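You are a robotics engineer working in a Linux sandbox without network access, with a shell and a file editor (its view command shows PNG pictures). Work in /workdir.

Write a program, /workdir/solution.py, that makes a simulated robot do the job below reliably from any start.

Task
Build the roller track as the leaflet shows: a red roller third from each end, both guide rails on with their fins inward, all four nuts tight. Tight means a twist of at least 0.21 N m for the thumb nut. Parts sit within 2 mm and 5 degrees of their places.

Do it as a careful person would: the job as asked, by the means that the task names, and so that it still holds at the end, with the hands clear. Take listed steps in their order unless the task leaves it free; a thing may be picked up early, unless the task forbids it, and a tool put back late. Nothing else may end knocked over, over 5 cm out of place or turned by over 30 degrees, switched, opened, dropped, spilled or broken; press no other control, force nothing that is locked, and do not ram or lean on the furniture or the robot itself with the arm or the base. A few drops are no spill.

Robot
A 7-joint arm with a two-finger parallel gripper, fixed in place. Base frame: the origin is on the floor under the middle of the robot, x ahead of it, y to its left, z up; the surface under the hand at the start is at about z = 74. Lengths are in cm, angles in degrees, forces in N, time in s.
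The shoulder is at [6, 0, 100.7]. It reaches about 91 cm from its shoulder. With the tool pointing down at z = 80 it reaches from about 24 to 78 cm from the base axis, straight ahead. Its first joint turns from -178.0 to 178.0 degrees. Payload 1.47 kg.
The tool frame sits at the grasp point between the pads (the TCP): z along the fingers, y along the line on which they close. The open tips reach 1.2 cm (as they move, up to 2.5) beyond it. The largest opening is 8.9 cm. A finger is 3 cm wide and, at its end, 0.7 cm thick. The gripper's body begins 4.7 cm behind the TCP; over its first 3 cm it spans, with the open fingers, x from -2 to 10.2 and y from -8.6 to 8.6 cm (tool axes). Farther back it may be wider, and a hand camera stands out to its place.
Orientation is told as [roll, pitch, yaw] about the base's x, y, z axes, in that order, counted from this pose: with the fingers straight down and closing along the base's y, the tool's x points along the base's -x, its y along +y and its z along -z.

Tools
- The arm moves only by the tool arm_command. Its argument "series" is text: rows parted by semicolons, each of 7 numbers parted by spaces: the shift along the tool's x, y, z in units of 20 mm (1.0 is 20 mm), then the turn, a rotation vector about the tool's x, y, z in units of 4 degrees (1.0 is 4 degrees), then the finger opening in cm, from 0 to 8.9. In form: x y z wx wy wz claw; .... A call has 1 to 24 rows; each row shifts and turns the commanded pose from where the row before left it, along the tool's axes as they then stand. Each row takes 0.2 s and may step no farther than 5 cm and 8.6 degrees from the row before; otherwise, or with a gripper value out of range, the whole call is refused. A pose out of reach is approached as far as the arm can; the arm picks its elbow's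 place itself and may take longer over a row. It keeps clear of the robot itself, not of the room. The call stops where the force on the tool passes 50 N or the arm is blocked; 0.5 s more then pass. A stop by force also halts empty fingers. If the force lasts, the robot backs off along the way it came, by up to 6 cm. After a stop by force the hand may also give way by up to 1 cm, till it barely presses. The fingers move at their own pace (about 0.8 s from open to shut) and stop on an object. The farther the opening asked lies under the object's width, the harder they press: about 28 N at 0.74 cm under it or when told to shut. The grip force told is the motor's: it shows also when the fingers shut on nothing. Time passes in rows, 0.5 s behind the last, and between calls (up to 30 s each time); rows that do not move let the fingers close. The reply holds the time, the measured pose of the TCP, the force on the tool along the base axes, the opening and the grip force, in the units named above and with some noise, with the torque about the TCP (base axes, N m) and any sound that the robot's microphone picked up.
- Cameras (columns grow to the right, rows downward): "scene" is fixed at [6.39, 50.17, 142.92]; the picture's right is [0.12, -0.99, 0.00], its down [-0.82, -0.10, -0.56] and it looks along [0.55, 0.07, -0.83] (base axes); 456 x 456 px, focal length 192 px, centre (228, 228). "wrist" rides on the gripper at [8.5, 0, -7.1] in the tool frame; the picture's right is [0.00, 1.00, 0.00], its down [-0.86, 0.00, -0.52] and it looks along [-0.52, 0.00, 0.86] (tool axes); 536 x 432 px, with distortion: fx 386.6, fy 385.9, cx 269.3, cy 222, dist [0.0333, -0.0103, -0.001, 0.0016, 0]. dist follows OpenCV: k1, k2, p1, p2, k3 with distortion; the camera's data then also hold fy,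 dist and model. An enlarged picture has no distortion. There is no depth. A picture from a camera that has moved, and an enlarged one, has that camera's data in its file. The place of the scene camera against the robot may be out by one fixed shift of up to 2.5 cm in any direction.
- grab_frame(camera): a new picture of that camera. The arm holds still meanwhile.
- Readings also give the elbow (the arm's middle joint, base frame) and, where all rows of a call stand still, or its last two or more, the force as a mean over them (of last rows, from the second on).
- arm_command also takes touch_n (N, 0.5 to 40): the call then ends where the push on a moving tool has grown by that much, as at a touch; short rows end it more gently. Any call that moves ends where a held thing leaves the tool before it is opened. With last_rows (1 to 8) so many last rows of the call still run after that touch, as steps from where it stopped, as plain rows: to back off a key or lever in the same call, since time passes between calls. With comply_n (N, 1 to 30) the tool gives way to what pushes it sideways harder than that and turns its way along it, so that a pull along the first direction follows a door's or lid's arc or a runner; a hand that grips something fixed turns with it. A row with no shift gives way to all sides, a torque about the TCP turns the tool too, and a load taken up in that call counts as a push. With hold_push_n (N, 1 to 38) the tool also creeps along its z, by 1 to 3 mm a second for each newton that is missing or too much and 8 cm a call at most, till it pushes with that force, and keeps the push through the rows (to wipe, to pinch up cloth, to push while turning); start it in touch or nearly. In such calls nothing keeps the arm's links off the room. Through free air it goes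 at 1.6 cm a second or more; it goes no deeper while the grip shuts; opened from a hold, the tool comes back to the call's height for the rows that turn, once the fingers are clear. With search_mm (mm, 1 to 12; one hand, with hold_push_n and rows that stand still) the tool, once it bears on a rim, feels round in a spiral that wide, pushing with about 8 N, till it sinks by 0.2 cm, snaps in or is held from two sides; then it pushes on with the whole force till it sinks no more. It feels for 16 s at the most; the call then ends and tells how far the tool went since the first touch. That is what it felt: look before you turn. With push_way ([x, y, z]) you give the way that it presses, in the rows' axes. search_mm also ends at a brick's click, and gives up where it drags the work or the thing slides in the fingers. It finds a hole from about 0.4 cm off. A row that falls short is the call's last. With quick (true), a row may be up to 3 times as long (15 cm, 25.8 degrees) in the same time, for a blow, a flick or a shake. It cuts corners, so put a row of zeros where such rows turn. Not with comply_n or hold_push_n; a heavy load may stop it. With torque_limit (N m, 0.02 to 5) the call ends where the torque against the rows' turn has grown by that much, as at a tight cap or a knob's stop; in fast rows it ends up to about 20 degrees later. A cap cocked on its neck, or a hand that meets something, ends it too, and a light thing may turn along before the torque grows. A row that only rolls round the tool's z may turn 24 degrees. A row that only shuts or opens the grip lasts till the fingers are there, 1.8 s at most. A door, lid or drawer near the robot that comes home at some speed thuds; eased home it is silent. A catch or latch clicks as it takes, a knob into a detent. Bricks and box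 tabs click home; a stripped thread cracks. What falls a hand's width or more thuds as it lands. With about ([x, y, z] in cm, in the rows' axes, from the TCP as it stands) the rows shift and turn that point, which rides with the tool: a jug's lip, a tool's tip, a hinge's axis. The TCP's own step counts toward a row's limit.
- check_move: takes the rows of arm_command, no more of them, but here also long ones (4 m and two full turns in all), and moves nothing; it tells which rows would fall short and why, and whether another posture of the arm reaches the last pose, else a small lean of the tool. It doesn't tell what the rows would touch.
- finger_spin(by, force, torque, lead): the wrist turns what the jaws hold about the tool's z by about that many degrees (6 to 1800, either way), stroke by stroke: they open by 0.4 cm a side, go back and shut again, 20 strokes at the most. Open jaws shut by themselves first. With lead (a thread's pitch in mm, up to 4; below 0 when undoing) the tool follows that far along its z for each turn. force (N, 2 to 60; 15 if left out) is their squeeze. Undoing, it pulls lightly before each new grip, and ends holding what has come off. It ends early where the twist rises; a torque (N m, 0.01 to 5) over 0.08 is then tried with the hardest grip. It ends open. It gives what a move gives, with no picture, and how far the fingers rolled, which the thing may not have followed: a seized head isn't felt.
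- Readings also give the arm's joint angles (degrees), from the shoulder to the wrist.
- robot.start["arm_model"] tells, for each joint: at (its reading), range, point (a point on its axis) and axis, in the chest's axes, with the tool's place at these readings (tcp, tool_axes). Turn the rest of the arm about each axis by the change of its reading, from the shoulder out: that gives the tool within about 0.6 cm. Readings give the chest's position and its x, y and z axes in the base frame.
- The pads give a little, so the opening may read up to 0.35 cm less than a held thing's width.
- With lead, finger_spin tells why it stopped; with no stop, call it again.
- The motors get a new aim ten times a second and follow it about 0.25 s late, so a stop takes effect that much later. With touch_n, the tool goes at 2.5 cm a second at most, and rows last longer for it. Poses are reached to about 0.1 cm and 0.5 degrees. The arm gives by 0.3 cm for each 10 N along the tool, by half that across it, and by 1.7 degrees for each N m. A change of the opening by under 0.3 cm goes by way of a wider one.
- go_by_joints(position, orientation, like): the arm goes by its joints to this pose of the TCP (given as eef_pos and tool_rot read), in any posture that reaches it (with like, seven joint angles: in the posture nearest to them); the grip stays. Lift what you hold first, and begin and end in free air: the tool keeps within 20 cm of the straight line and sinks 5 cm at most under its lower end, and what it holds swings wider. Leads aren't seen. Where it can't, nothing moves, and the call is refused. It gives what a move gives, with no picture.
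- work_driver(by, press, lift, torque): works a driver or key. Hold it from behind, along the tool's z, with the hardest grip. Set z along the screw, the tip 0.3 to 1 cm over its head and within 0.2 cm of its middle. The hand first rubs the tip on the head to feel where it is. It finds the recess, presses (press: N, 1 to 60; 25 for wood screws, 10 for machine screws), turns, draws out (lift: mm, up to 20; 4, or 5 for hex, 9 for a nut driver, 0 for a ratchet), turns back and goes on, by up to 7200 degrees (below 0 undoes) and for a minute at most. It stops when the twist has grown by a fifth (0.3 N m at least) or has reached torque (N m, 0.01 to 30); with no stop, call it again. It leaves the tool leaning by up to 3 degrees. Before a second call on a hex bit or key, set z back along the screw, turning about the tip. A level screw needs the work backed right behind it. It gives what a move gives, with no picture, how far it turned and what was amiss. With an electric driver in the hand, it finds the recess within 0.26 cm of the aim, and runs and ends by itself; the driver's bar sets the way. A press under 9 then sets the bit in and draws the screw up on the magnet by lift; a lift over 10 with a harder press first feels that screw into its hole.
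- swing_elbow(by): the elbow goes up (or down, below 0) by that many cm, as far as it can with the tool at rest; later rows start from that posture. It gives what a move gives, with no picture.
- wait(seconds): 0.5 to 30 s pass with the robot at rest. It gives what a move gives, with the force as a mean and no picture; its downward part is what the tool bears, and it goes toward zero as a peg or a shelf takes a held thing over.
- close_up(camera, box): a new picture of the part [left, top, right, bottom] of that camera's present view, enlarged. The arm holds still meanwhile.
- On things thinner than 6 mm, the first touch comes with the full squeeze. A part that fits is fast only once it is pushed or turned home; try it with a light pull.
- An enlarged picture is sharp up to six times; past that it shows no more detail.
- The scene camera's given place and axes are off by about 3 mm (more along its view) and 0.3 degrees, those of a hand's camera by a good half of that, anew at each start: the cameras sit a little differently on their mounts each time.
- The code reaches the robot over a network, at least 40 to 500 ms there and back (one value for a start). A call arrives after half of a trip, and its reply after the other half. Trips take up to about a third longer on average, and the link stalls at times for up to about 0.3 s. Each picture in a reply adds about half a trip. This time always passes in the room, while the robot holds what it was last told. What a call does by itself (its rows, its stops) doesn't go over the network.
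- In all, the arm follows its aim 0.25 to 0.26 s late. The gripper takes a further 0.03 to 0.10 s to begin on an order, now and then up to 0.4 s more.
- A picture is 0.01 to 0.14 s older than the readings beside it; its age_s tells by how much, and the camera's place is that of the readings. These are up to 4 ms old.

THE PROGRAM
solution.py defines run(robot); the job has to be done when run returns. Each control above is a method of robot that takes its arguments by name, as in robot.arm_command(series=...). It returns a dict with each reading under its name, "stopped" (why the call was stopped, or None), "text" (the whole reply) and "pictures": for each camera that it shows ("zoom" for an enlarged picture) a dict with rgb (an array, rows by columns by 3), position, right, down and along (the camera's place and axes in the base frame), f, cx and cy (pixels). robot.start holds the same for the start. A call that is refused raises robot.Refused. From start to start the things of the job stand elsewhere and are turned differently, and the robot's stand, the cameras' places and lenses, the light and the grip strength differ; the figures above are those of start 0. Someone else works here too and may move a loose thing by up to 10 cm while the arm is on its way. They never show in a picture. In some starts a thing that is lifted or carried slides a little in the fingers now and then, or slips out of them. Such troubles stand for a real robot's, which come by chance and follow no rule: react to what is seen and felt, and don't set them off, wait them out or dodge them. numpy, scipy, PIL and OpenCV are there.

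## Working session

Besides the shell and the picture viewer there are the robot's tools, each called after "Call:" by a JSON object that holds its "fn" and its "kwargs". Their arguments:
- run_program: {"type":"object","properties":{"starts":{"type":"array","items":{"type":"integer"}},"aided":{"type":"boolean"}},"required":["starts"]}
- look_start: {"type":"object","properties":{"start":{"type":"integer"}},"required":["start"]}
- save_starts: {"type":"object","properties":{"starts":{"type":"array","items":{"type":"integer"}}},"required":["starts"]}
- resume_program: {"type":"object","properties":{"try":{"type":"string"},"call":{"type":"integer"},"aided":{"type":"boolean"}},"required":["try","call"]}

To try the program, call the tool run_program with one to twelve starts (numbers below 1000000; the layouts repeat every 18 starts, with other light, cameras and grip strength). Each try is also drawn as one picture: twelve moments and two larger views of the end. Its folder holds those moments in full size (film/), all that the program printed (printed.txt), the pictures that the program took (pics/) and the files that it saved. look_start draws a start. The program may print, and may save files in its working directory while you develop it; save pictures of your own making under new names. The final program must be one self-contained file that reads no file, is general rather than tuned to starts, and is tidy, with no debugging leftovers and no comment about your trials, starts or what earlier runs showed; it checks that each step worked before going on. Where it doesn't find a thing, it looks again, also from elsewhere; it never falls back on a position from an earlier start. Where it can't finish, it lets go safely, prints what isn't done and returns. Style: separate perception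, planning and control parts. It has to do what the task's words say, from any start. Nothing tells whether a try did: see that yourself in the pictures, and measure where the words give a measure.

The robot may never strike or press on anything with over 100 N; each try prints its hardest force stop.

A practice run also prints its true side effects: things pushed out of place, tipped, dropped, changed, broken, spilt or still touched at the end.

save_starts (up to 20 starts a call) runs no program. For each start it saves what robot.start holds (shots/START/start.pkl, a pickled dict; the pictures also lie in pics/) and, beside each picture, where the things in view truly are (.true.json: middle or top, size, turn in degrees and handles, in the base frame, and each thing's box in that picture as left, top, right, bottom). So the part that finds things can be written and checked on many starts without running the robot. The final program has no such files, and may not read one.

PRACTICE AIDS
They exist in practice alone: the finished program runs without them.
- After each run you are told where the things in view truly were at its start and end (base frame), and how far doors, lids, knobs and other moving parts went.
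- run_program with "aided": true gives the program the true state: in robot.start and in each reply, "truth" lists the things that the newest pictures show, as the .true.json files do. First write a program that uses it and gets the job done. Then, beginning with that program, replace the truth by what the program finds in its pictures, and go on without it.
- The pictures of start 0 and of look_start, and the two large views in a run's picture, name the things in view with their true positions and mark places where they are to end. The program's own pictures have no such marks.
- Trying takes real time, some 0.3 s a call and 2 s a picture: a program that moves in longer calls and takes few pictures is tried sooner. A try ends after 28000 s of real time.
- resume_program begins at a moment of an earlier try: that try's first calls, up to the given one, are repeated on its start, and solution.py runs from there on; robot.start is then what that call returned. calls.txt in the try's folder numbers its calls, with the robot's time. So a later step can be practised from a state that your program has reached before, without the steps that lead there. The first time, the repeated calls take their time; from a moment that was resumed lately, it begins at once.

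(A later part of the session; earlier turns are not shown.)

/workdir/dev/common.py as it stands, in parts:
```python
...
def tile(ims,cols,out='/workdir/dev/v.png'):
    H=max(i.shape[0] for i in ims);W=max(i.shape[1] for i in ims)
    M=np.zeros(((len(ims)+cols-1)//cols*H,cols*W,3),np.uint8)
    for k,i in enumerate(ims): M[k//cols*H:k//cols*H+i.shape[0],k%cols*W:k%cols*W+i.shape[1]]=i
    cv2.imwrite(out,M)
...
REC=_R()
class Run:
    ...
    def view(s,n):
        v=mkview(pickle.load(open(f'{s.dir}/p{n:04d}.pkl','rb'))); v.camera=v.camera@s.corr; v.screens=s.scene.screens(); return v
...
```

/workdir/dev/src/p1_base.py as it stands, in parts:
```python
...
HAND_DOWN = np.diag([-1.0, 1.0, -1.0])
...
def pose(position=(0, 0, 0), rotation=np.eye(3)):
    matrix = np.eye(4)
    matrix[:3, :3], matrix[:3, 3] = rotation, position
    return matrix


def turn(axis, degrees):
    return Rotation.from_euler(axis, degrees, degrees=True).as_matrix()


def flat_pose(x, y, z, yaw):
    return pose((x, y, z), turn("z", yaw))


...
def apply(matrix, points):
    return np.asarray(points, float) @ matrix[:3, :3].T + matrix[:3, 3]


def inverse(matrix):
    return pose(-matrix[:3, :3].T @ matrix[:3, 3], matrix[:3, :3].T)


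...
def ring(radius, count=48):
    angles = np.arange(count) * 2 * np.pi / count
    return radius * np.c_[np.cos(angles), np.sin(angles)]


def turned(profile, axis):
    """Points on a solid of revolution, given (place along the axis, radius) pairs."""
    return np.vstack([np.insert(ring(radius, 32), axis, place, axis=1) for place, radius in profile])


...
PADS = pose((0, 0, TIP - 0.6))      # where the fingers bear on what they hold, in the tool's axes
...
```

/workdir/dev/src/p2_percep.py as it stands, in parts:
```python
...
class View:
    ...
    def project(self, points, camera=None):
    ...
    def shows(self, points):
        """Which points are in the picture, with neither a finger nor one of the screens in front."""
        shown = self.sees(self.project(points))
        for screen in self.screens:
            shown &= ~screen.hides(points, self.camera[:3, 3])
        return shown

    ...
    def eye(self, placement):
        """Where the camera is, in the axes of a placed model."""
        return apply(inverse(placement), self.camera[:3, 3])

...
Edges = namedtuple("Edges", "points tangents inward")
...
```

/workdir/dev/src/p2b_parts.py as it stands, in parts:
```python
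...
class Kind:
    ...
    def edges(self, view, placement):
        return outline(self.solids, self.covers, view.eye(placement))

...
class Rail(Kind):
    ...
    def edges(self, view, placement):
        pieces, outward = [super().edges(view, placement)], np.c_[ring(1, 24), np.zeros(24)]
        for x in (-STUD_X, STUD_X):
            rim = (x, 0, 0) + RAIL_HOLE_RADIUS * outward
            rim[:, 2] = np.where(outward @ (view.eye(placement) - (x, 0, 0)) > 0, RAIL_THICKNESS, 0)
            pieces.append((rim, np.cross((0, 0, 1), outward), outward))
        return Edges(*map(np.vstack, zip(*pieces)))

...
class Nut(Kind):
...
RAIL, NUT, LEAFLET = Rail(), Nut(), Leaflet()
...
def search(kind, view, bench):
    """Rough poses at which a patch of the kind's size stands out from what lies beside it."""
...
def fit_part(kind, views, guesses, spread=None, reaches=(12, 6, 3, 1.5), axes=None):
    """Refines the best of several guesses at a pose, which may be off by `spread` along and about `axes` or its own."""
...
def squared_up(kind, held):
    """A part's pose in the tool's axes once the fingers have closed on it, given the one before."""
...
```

```bash
cd /workdir/dev; for s in 0 1 5 7; do echo "-- $s"; grep -B1 '^# held' ../runs/014_start$s/log.txt | grep -v '^--' | paste - - | cut -c1-150 | sed "s/grab_frame {'camera': 'wrist'}//"; done; awk '/far right nut 0/,0' ../runs/014_start5/log.txt | grep -v "^[0-9]* arm_co.*[^a-z] *$" | cut -c1-330 | head -70
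```

```text
-- 0
28  	# held nut [-0.266, 0.009, 2.757] was [0.001, -0.0, 2.757] sup 0.585
47  	# held nut [-0.306, -0.003, 2.807] was [-0.033, 0.0, 2.807] sup 0.571
66  	# held nut [-0.311, -0.031, 2.827] was [-0.056, 0.0, 2.827] sup 0.542
84  	# held nut [-0.403, -0.035, 2.717] was [-0.094, -0.0, 2.717] sup 0.537
131  	# held nut [-0.293, -0.035, 2.737] was [0.05, 0.0, 2.737] sup 0.53
147  	# held nut [-0.123, -0.04, 2.697] was [0.142, -0.0, 2.697] sup 0.556
164  	# held nut [-0.294, -0.022, 2.787] was [-0.004, 0.0, 2.787] sup 0.537
-- 1
31  	# held nut [-0.339, -0.039, 2.66] was [-0.032, -0.0, 2.66] sup 0.593
49  	# held nut [-0.407, -0.038, 2.79] was [0.022, -0.0, 2.79] sup 0.578
66  	# held nut [-0.343, -0.006, 2.71] was [-0.047, 0.0, 2.71] sup 0.541
84  	# held nut [-0.288, -0.013, 2.77] was [-0.035, -0.0, 2.77] sup 0.56
102  	# held nut [-0.37, -0.037, 2.73] was [0.007, 0.0, 2.73] sup 0.525
120  	# held nut [-0.358, -0.012, 2.7] was [-0.03, 0.0, 2.7] sup 0.53
138  	# held nut [-0.288, -0.015, 2.78] was [-0.014, -0.0, 2.78] sup 0.53
154  	# held nut [-0.233, -0.007, 2.73] was [0.03, -0.0, 2.73] sup 0.542
-- 5
31  	# held nut [-0.263, 0.015, 2.816] was [0.048, -0.0, 2.816] sup 0.5
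50  	# held nut [-0.126, 0.03, 2.745] was [0.152, 0.0, 2.745] sup 0.529
69  	# held nut [-0.28, 0.051, 2.736] was [-0.004, 0.0, 2.736] sup 0.581
87  	# held nut [-0.269, 0.045, 2.656] was [0.005, -0.0, 2.656] sup 0.588
106  	# held nut [-0.3, 0.035, 2.756] was [0.002, 0.0, 2.756] sup 0.566
124  	# held nut [-0.251, 0.035, 2.786] was [-0.001, 0.0, 2.786] sup 0.536
142  	# held nut [-0.284, 0.053, 2.616] was [0.031, -0.0, 2.616] sup 0.667
175  	# held nut [-0.444, 0.036, 2.845] was [-0.167, 0.0, 2.845] sup 0.628
-- 7
31  	# held nut [-0.312, -0.04, 2.755] was [-0.038, 0.0, 2.755] sup 0.549
47  	# held nut [-0.339, -0.024, 2.805] was [-0.033, 0.0, 2.805] sup 0.549
84  	# held nut [-0.163, -0.03, 2.745] was [0.039, 0.0, 2.745] sup 0.557
102  	# held nut [-0.15, -0.05, 2.765] was [0.063, -0.0, 2.765] sup 0.55
121  	# held nut [-0.262, -0.029, 2.795] was [-0.004, 0.0, 2.795] sup 0.543
139  	# held nut [-0.264, -0.049, 2.705] was [0.021, 0.0, 2.705] sup 0.556
155  	# held nut [-0.203, -0.009, 2.675] was [0.058, 0.0, 2.675] sup 0.531
171  	# held nut [-0.206, -0.015, 2.815] was [0.019, 0.0, 2.815] sup 0.531
# ===== far right nut 0
132 grab_frame {'camera': 'wrist'} 
# hint [52.731, 34.686, 73.964] 1.0 [([62.4, 32.0, 74.0], np.float64(1.0)), ([52.7, 34.8, 74.0], np.float64(1.0))]
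134 grab_frame {'camera': 'wrist'} 
# refit [52.691, 34.809, 73.997] tilt 3.167 dev 0.032
# grasp [52.719, 34.815, 76.714] tw -0.025 lean 0.0 3.9 2.1
142 grab_frame {'camera': 'wrist'} 
# held nut [-0.284, 0.053, 2.616] was [0.031, -0.0, 2.616] sup 0.667
# miss [[-0.027, 0.011, 1.29]]
145 wait 1 {'seconds': 0.5} t 270.2 [43.68, 37.48, 81.56] [0.3, 0.0, -135.5] F [0.8, -0.2, -0.3] T [0.02, 0.02, 0.02] g 2.69 27.1 J [42, 23, 3, 113, -2, 44, 2]  {'mean force': [0.11, 0.25, 0.09]}
# height 0.93 [-0.154, 0.067, 0.93]
147 wait 1 {'seconds': 0.5} t 273.1 [43.75, 37.37, 81.57] [0.3, 0.0, -135.5] F [-0.3, -0.3, 0.3] T [0.01, -0.06, 0.0] g 2.69 26.7 J [42, 23, 3, 113, -2, 44, 2]  {'mean force': [-0.11, -0.2, 0.18]}
# height 0.94 [-0.027, 0.039, 0.94]
148 grab_frame {'camera': 'wrist'} 
149 finger 1 {'by': 1800, 'torque': 0.32, 'lead': 1.0} t 294.0 [43.7, 37.31, 81.19] [0.1, -0.1, -145.8] F [0.3, -0.7, 0.6] T [-0.03, 0.0, -0.09] g 0.55 27.3 J [46, 23, -1, 114, 1, 43, 10] the grip shut on nothing {'mean force': [0.84, -1.17, 0.07], 'fingers rolled': 190.0, 'strokes': 2}
150 grab_frame {'camera': 'wrist'} 
152 finger 1 {'by': 1800, 'torque': 0.32, 'lead': 1.0} t 314.8 [43.57, 37.21, 81.45] [0.2, 0.2, 102.5] F [0.4, -0.6, 0.5] T [0.01, 0.02, -0.02] g 0.03 22.0 J [62, 24, -18, 114, 11, 44, 115] the force on the tool passed its limit at 50 N (the readings are from after the stop); the {'stops so far': '1, the hardest at 50 N', 'finge
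153 grab_frame {'camera': 'wrist'} 
155 finger 1 {'by': 1800, 'torque': 0.32, 'lead': 1.0} t 318.5 [43.56, 37.08, 81.43] [0.0, -0.2, 102.6] F [0.2, 0.0, 0.5] T [0.0, 0.03, 0.02] g 0.01 22.2 J [62, 24, -18, 114, 11, 44, 114] the jaws are shut, and hold nothing {'mean force': [-0.07, -0.08, 0.36], 'stops so far': '1, the hardest at 50 N', 'fingers rolled': 0.0, 'str
156 grab_frame {'camera': 'wrist'} 
158 finger 1 {'by': 1800, 'torque': 0.32, 'lead': 1.0} t 322.2 [43.52, 37.07, 81.43] [0.2, 0.2, 102.6] F [0.3, 0.2, -0.1] T [-0.01, 0.01, 0.01] g 0.0 21.5 J [62, 24, -18, 114, 10, 44, 115] the jaws are shut, and hold nothing {'mean force': [-0.02, 0.05, 0.17], 'stops so far': '1, the hardest at 50 N', 'fingers rolled': 0.0, 'str
159 grab_frame {'camera': 'wrist'} 
161 finger 1 {'by': 1800, 'torque': 0.32, 'lead': 1.0} t 326.0 [43.51, 37.06, 81.43] [-0.3, 0.0, 102.5] F [0.0, 0.0, 0.6] T [0.01, 0.01, -0.01] g 0.0 21.4 J [62, 24, -19, 114, 10, 43, 115] the jaws are shut, and hold nothing {'mean force': [-0.13, 0.28, 0.26], 'stops so far': '1, the hardest at 50 N', 'fingers rolled': 0.0, 'str
162 grab_frame {'camera': 'wrist'} 
# SETBACK the nut does not get tight
# ===== far right nut 1
166 grab_frame {'camera': 'wrist'} 
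# hint [62.42, 32.018, 73.964] 1.0 [([62.3, 32.0, 74.0], np.float64(1.0))]
168 grab_frame {'camera': 'wrist'} 
# refit [62.172, 31.984, 73.883] tilt 9.469 dev 0.091
# grasp [62.343, 32.03, 76.714] tw -0.204 lean 0.0 3.9 2.1
175 grab_frame {'camera': 'wrist'} 
# held nut [-0.444, 0.036, 2.845] was [-0.167, 0.0, 2.845] sup 0.628
# miss [[0.029, -0.009, 1.29]]
181 wait 1 {'seconds': 0.5} t 356.9 [43.88, 37.4, 81.78] [-0.1, 0.1, -135.7] F [-0.1, -0.1, 0.4] T [0.03, -0.02, 0.0] g 2.72 26.7 J [41, 23, 4, 113, -2, 44, 2]  {'mean force': [-0.06, 0.03, -0.15], 'stops so far': '1, the hardest at 50 N'}
# height 0.92 [0.022, -0.002, 0.92]
183 wait 1 {'seconds': 0.5} t 360.1 [43.98, 37.44, 81.79] [-0.1, 0.1, -135.7] F [0.4, -1.0, -0.2] T [-0.01, 0.03, -0.04] g 2.72 27.1 J [41, 23, 4, 113, -2, 44, 2]  {'mean force': [0.29, -0.36, 0.58], 'stops so far': '1, the hardest at 50 N'}
# height 0.93 [0.065, 0.097, 0.93]
184 grab_frame {'camera': 'wrist'} 
185 finger 1 {'by': 1800, 'torque': 0.32, 'lead': 1.0} t 381.0 [44.01, 37.55, 81.42] [0.0, -0.1, -146.0] F [0.2, -0.7, 1.1] T [0.01, -0.01, 0.03] g 0.02 21.6 J [45, 24, 0, 113, 0, 44, 11] the grip shut on nothing {'mean force': [0.18, 0.1, 0.66], 'stops so far': '1, the hardest at 50 N', 'fingers rolled': 190.0, 'strokes': 2}
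186 grab_frame {'camera': 'wrist'} 
188 finger 1 {'by': 1800, 'torque': 0.32, 'lead': 1.0} t 402.2 [43.45, 37.14, 81.42] [0.3, 0.0, -146.6] F [0.0, -0.4, -0.3] T [0.02, -0.03, -0.01] g 0.0 21.8 J [46, 22, -1, 114, 0, 43, 11] the grip shut on nothing {'mean force': [0.1, -0.08, 0.86], 'stops so far': '1, the hardest at 50 N', 'fingers rolled': 180.0, 'strokes': 2}
189 grab_frame {'camera': 'wrist'} 
191 finger 1 {'by': 1800, 'torque': 0.32, 'lead': 1.0} t 405.9 [43.57, 37.11, 81.43] [-0.1, -0.3, -146.6] F [0.4, 0.6, -0.5] T [0.03, 0.01, 0.0] g 0.0 21.7 J [46, 23, -1, 114, 1, 44, 11] the jaws are shut, and hold nothing {'mean force': [0.0, -0.06, -0.11], 'stops so far': '1, the hardest at 50 N', 'fingers rolled': 0.0, 'strok
192 grab_frame {'camera': 'wrist'} 
194 finger 1 {'by': 1800, 'torque': 0.32, 'lead': 1.0} t 410.2 [43.56, 37.1, 81.43] [0.0, 0.4, -146.6] F [-0.1, 0.5, 0.3] T [0.0, 0.0, 0.0] g 0.01 21.5 J [46, 22, -1, 115, 1, 43, 11] the jaws are shut, and hold nothing {'mean force': [-0.25, 0.03, 0.26], 'stops so far': '1, the hardest at 50 N', 'fingers rolled': 0.0, 'strokes':
195 grab_frame {'camera': 'wrist'} 
197 finger 1 {'by': 1800, 'torque': 0.32, 'lead': 1.0} t 413.9 [43.56, 37.21, 81.43] [0.0, -0.1, -146.6] F [-0.3, -0.6, 0.4] T [0.04, 0.0, 0.0] g 0.02 22.2 J [46, 23, -1, 114, 1, 44, 11] the jaws are shut, and hold nothing {'mean force': [0.01, -0.05, 0.03], 'stops so far': '1, the hardest at 50 N', 'fingers rolled': 0.0, 'strok
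198 grab_frame {'camera': 'wrist'} 
# SETBACK the nut does not get tight
202 grab_frame {'camera': 'wrist'} 
```

```bash
cd /workdir/dev; cat > t1.py <<'E'
from common import *
ims=[]
for run,n,h in (('014_start0',28,(0.001,0,2.757)),('014_start1',49,(0.022,0,2.79)),('014_start5',142,(0.031,0,2.616)),('014_start7',84,(0.039,0,2.745)),('014_start5',148,(0.031,0,2.616)),('014_start5',184,(-0.167,0,2.845))):
    v=Run(run).view(n); v.screens=[]; p=v.tool@pose(h,HAND_DOWN)
    e=apply(p,NUT.edges(v,p).points); sc=4
    im=cv2.resize(np.uint8(255*(v.rgb[:,:,::-1]/255)**0.6),None,fx=sc,fy=sc,interpolation=cv2.INTER_CUBIC)
    for pts,c in ((e[v.shows(e)],(0,255,0)),(e[~v.shows(e)],(0,0,255)),(apply(p,turned([(1.4,0.3),(1.4,0.42),(1.4,1.3)],2)),(255,0,255))):
        for u,w in (v.project(pts)+.5)*sc-.5: cv2.circle(im,(int(u),int(w)),1,c,-1)
    ims.append(im[230*sc:380*sc,200*sc:340*sc])
tile(ims,3)
E
python3 t1.py
```

```text
(no output)
```

View /workdir/dev/v.png

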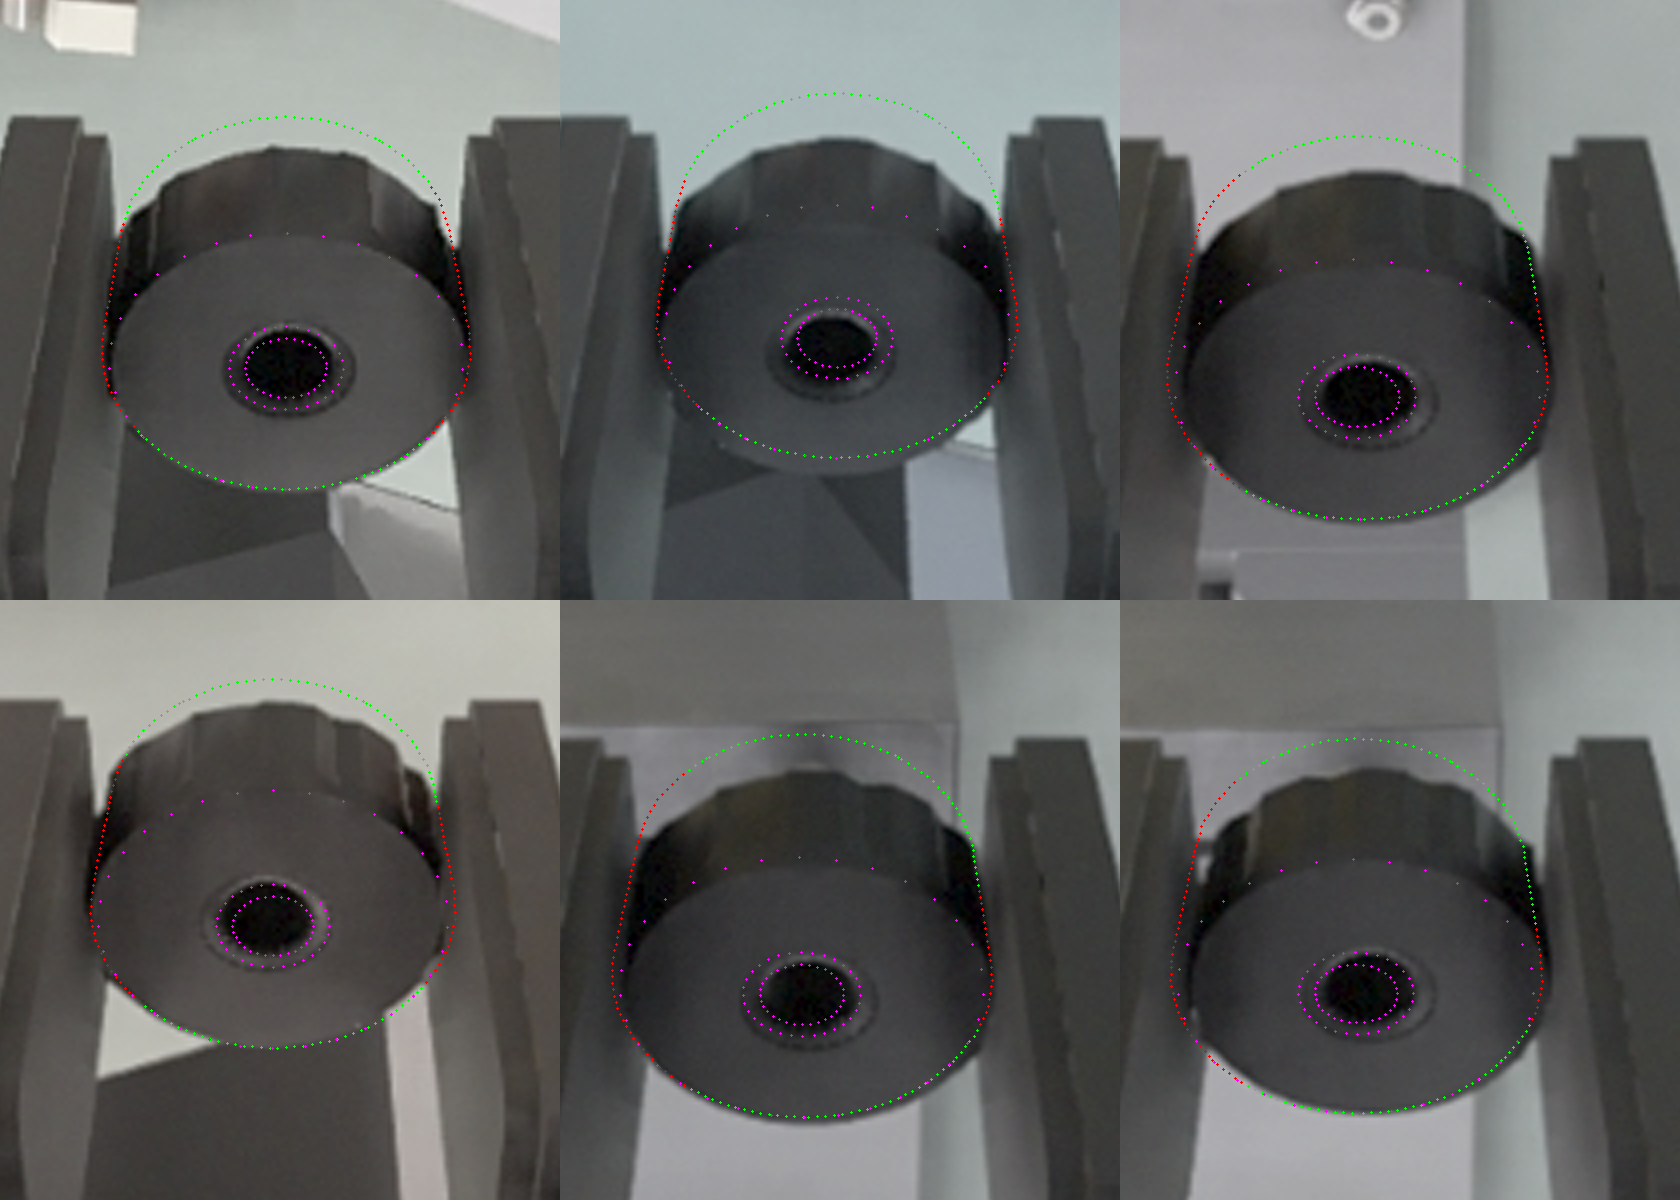

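```bash
cd /workdir/dev; cat > t1.py <<'E'
from common import *
import re
REC.on=False
data=[]
for s in (0,1,5,7):
    R=Run(f'014_start{s}'); L=open(R.dir+'/log.txt').read()
    for n,was in re.findall(r'(\d+) grab_frame[^\n]*\n# held nut \[[^\]]*\] was (\[[^\]]*\])',L):
        v=R.view(int(n)); v.screens=[]; data.append((s,v,pose(eval(was),HAND_DOWN)))
def holeedges(self,view,placement,r,z):
    outward=np.c_[ring(1,24),np.zeros(24)]
    return (0,0,z)+r*outward,np.cross((0,0,1),outward),-outward
def test(label):
    out=[]
    for s,v,h in data:
        p,f=fit_part(NUT,[v],[v.tool@h],(.5,.1,0,0,0,0),(10,5,2,1.5),v.tool@PADS); q=inverse(v.tool)@p
        out.append((s,q[0,3]-h[0,3],q[1,3],f.support))
    out=np.array(out); print(label,'dx',[out[out[:,0]==s,1].mean().round(3) for s in (0,1,5,7)],'sd',out[:,1].std().round(3),'sup',out[:,3].mean().round(2),out[:,3].min().round(2)); return out
for h0 in (0.3,0.4,0.5,0.6):
  for r in (1.33,1.38):
    NUT.solids=[turned([(h0,r),(1.3,1.37),(1.4,1.3)],2)]; o=test(f'{h0} {r}')
for r,z in ((.3,1.3),(.33,1.27),(.33,1.3),(.36,1.3),(.33,1.35)):
    Nut.edges=lambda self,v,p:Edges(*holeedges(self,v,p,r,z)); test(f'hole {r} {z}')
E
python3 t1.py | sed 's/np.float64//g'; python3 - <<'E'
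exec(open('/workdir/dev/common.py').read())
ims=[]
for run,n in (('014_start5',150),('014_start5',186),('014_start5',202),('014_start1',13)):
    v=Run(run).view(n); ims.append(np.uint8(255*(v.rgb[:,:,::-1]/255)**0.7))
tile([cv2.resize(i,None,fx=1.5,fy=1.5) for i in ims],2)
E
```

```text
0.3 1.33 dx [(-0.111), (-0.135), (-0.096), (-0.079)] sd 0.044 sup 0.84 0.59
0.3 1.38 dx [(-0.173), (-0.195), (-0.144), (-0.133)] sd 0.046 sup 0.82 0.58
0.4 1.33 dx [(-0.054), (-0.082), (-0.041), (-0.032)] sd 0.041 sup 0.84 0.58
0.4 1.38 dx [(-0.098), (-0.123), (-0.081), (-0.072)] sd 0.042 sup 0.84 0.58
0.5 1.33 dx [(0.004), (-0.027), (0.012), (0.02)] sd 0.043 sup 0.84 0.57
0.5 1.38 dx [(-0.041), (-0.071), (-0.028), (-0.023)] sd 0.041 sup 0.84 0.58
0.6 1.33 dx [(0.085), (0.051), (0.074), (0.091)] sd 0.043 sup 0.73 0.54
0.6 1.38 dx [(0.02), (-0.015), (0.023), (0.032)] sd 0.044 sup 0.83 0.57
hole 0.3 1.3 dx [(-0.039), (-0.08), (-0.02), (-0.033)] sd 0.041 sup 0.82 0.54
hole 0.33 1.27 dx [(-0.113), (-0.146), (-0.104), (-0.097)] sd 0.041 sup 1.0 0.96
hole 0.33 1.3 dx [(-0.084), (-0.117), (-0.074), (-0.069)] sd 0.041 sup 1.0 0.96
hole 0.36 1.3 dx [(-0.1), (-0.13), (-0.095), (-0.082)] sd 0.041 sup 1.0 0.96
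hole 0.33 1.35 dx [(-0.035), (-0.069), (-0.025), (-0.022)] sd 0.041 sup 1.0 0.96Traceback (most recent call last):
  File "<stdin>", line 4, in <module>
  File "<string>", line 32, in view
FileNotFoundError: [Errno 2] No such file or directory: '/workdir/runs/014_start1/p0013.pkl'
```

View /workdir/dev/v.png

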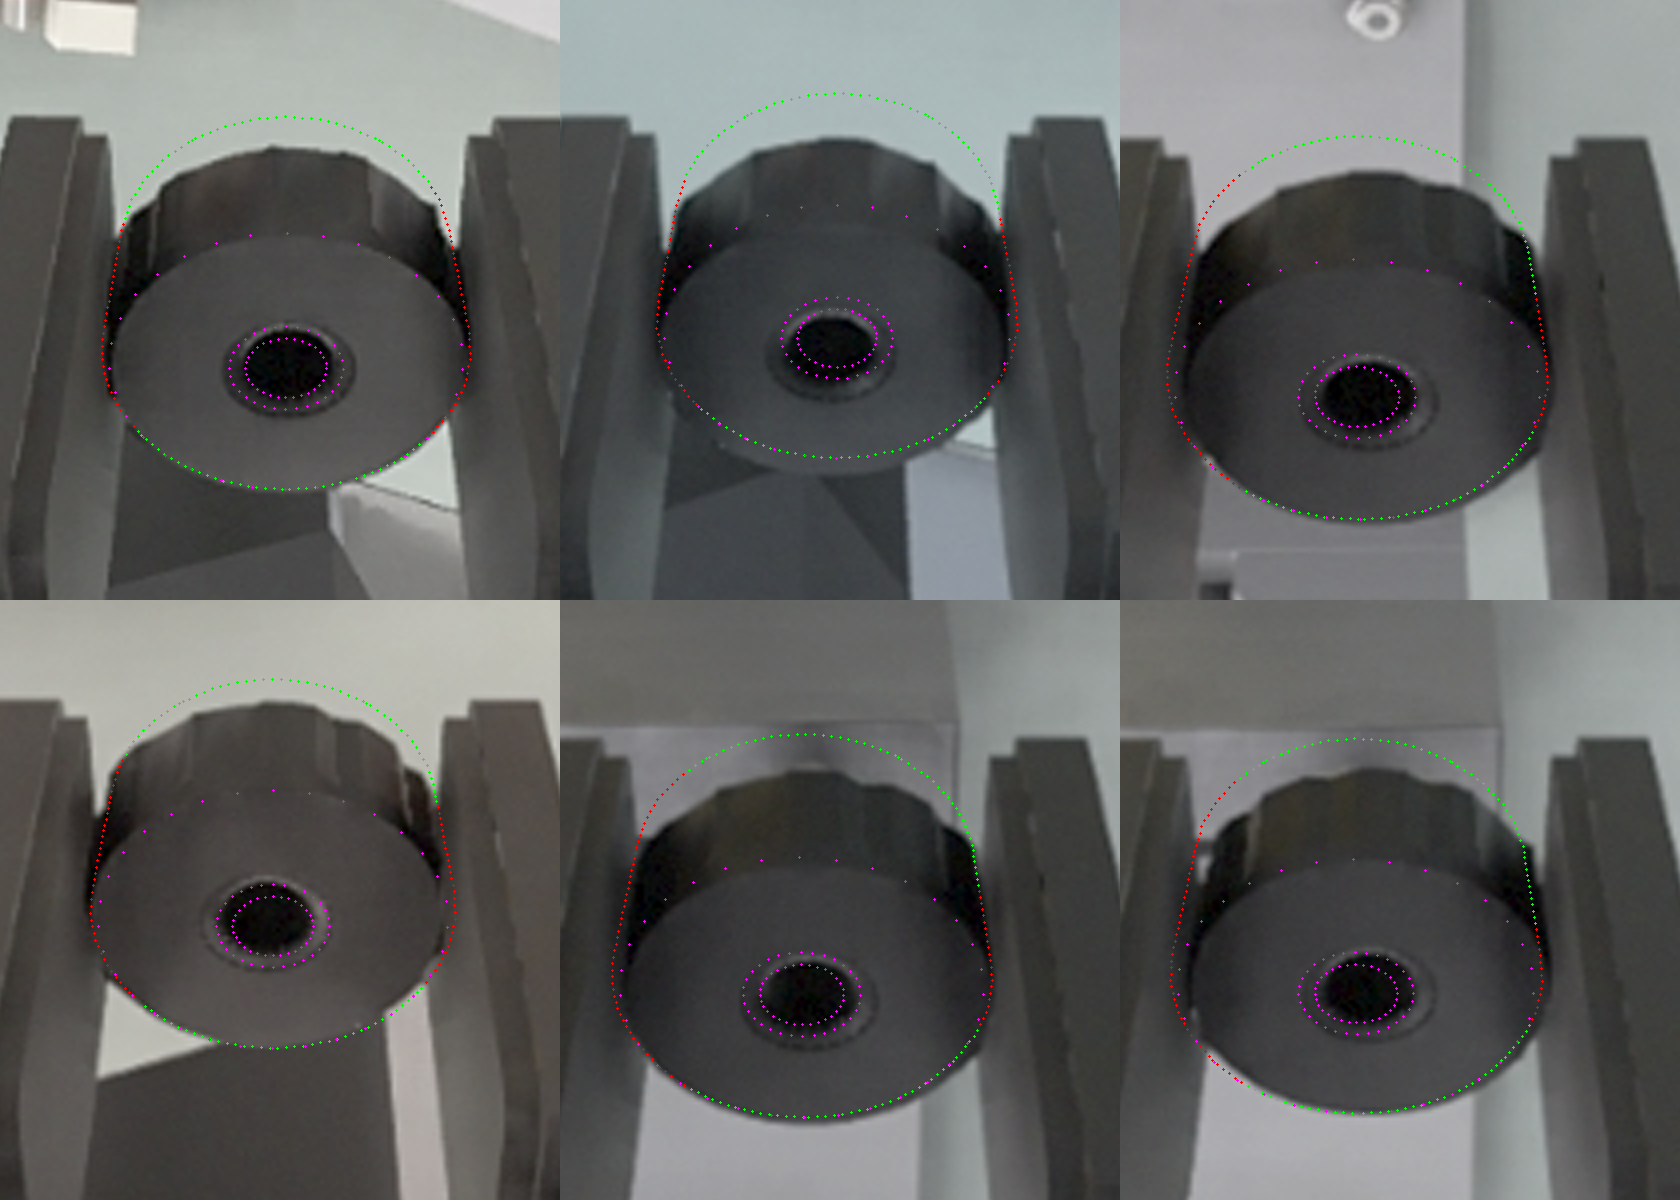

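```bash
cd /workdir/dev; cat > t1.py <<'E'
from common import *
import re
REC.on=False
data=[]
NUT.solids=[turned([(.5,1.35),(1.3,1.37),(1.4,1.3)],2)]
for s in (0,1,5,7):
    R=Run(f'014_start{s}'); L=open(R.dir+'/log.txt').read()
    for blk in L.split('# =====')[1:]:
        m=re.search(r'(\d+) grab_frame[^\n]*\n# held nut',blk)
        if not m: continue
        a=re.findall(r'(\d+) grab_frame[^\n]*\n# hint',blk)[-1]; b,pos=re.findall(r'(\d+) grab_frame[^\n]*\n# refit (\[[^\]]*\])',blk)[-1]
        g=re.findall(r't [\d.]+ (\[[^\]]*\]) (\[[^\]]*\]) F[^\n]* g 2\.[678]\d* 2\d',blk[blk.rindex('# grasp'):])[0]
        tool=pose(eval(g[0]),turn('xyz',eval(g[1]))@HAND_DOWN)
        v1,v2,v3=R.view(int(a)),R.view(int(b)),R.view(int(m[1])); v3.screens=[]
        p=fit_part(NUT,[v1],[flat_pose(*eval(pos)[:2],R.frame[2,3],0)],(1,1,0,0,0,0))[0]
        e=v1.eye(p)
        if np.hypot(*e[:2])/e[2]<.3: data.append((s,v1,v2,v3,p,tool))
print(len(data))
def hole(r,z):
    outward=np.c_[ring(1,24),np.zeros(24)]
    return Edges((0,0,z)+r*outward,np.cross((0,0,1),outward),-outward)
def test(label):
    out=[]
    for s,v1,v2,v3,p,tool in data:
        q,f2=fit_part(NUT,[v2],[p],(1,1,0,0,0,0),(5,2,1.5)); d2=(inverse(v2.tool)@q)[0,3]-(inverse(v2.tool)@p)[0,3]
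        h=squared_up(NUT,inverse(tool)@p)
        q,f=fit_part(NUT,[v3],[v3.tool@h],(.5,.1,0,0,0,0),(10,5,2,1.5),v3.tool@PADS); q=inverse(v3.tool)@q
        out.append((s,d2,f2.support,q[0,3]-h[0,3],f.support))
    out=np.array(out); print(label,'hover',[out[out[:,0]==s,1].mean().round(3) for s in (0,1,5,7)],out[:,2].mean().round(2),'hand',[out[out[:,0]==s,3].mean().round(3) for s in (0,1,5,7)],'sd',out[:,3].std().round(3),'sup',out[:,4].mean().round(2))
for h0 in (0.4,0.5,0.6):
    NUT.solids=[turned([(h0,1.35),(1.3,1.37),(1.4,1.3)],2)]; test(f'{h0}')
for r,z in ((.33,1.3),(.33,1.35),(.34,1.4)):
    Nut.edges=lambda self,v,p:hole(r,z); test(f'hole {r} {z}')
ims=[]
for run,n in (('014_start5',150),('014_start5',186),('014_start5',202),('014_start5',166)):
    v=Run(run).view(n); ims.append(np.uint8(255*(v.rgb[:,:,::-1]/255)**0.7))
tile([cv2.resize(i,None,fx=1.5,fy=1.5) for i in ims],2)
E
python3 t1.py | sed 's/np.float64//g'
```

```text
31
0.4 hover [(-0.002), (-0.014), (-0.01), (0.022)] 0.97 hand [(-0.083), (-0.107), (-0.071), (-0.043)] sd 0.04 sup 0.84
0.5 hover [(0.01), (0.002), (0.003), (0.035)] 0.97 hand [(-0.028), (-0.055), (-0.019), (0.005)] sd 0.041 sup 0.84
0.6 hover [(0.021), (0.014), (0.012), (0.043)] 0.97 hand [(0.048), (0.014), (0.035), (0.072)] sd 0.043 sup 0.79
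hole 0.33 1.3 hover [(-0.041), (-0.049), (-0.05), (-0.047)] 0.97 hand [(-0.095), (-0.127), (-0.086), (-0.064)] sd 0.04 sup 1.0
hole 0.33 1.35 hover [(-0.015), (-0.022), (-0.024), (-0.022)] 0.97 hand [(-0.047), (-0.078), (-0.037), (-0.017)] sd 0.039 sup 1.0
hole 0.34 1.4 hover [(0.01), (0.004), (0.002), (0.004)] 0.97 hand [(-0.005), (-0.035), (0.004), (0.024)] sd 0.039 sup 1.0
```

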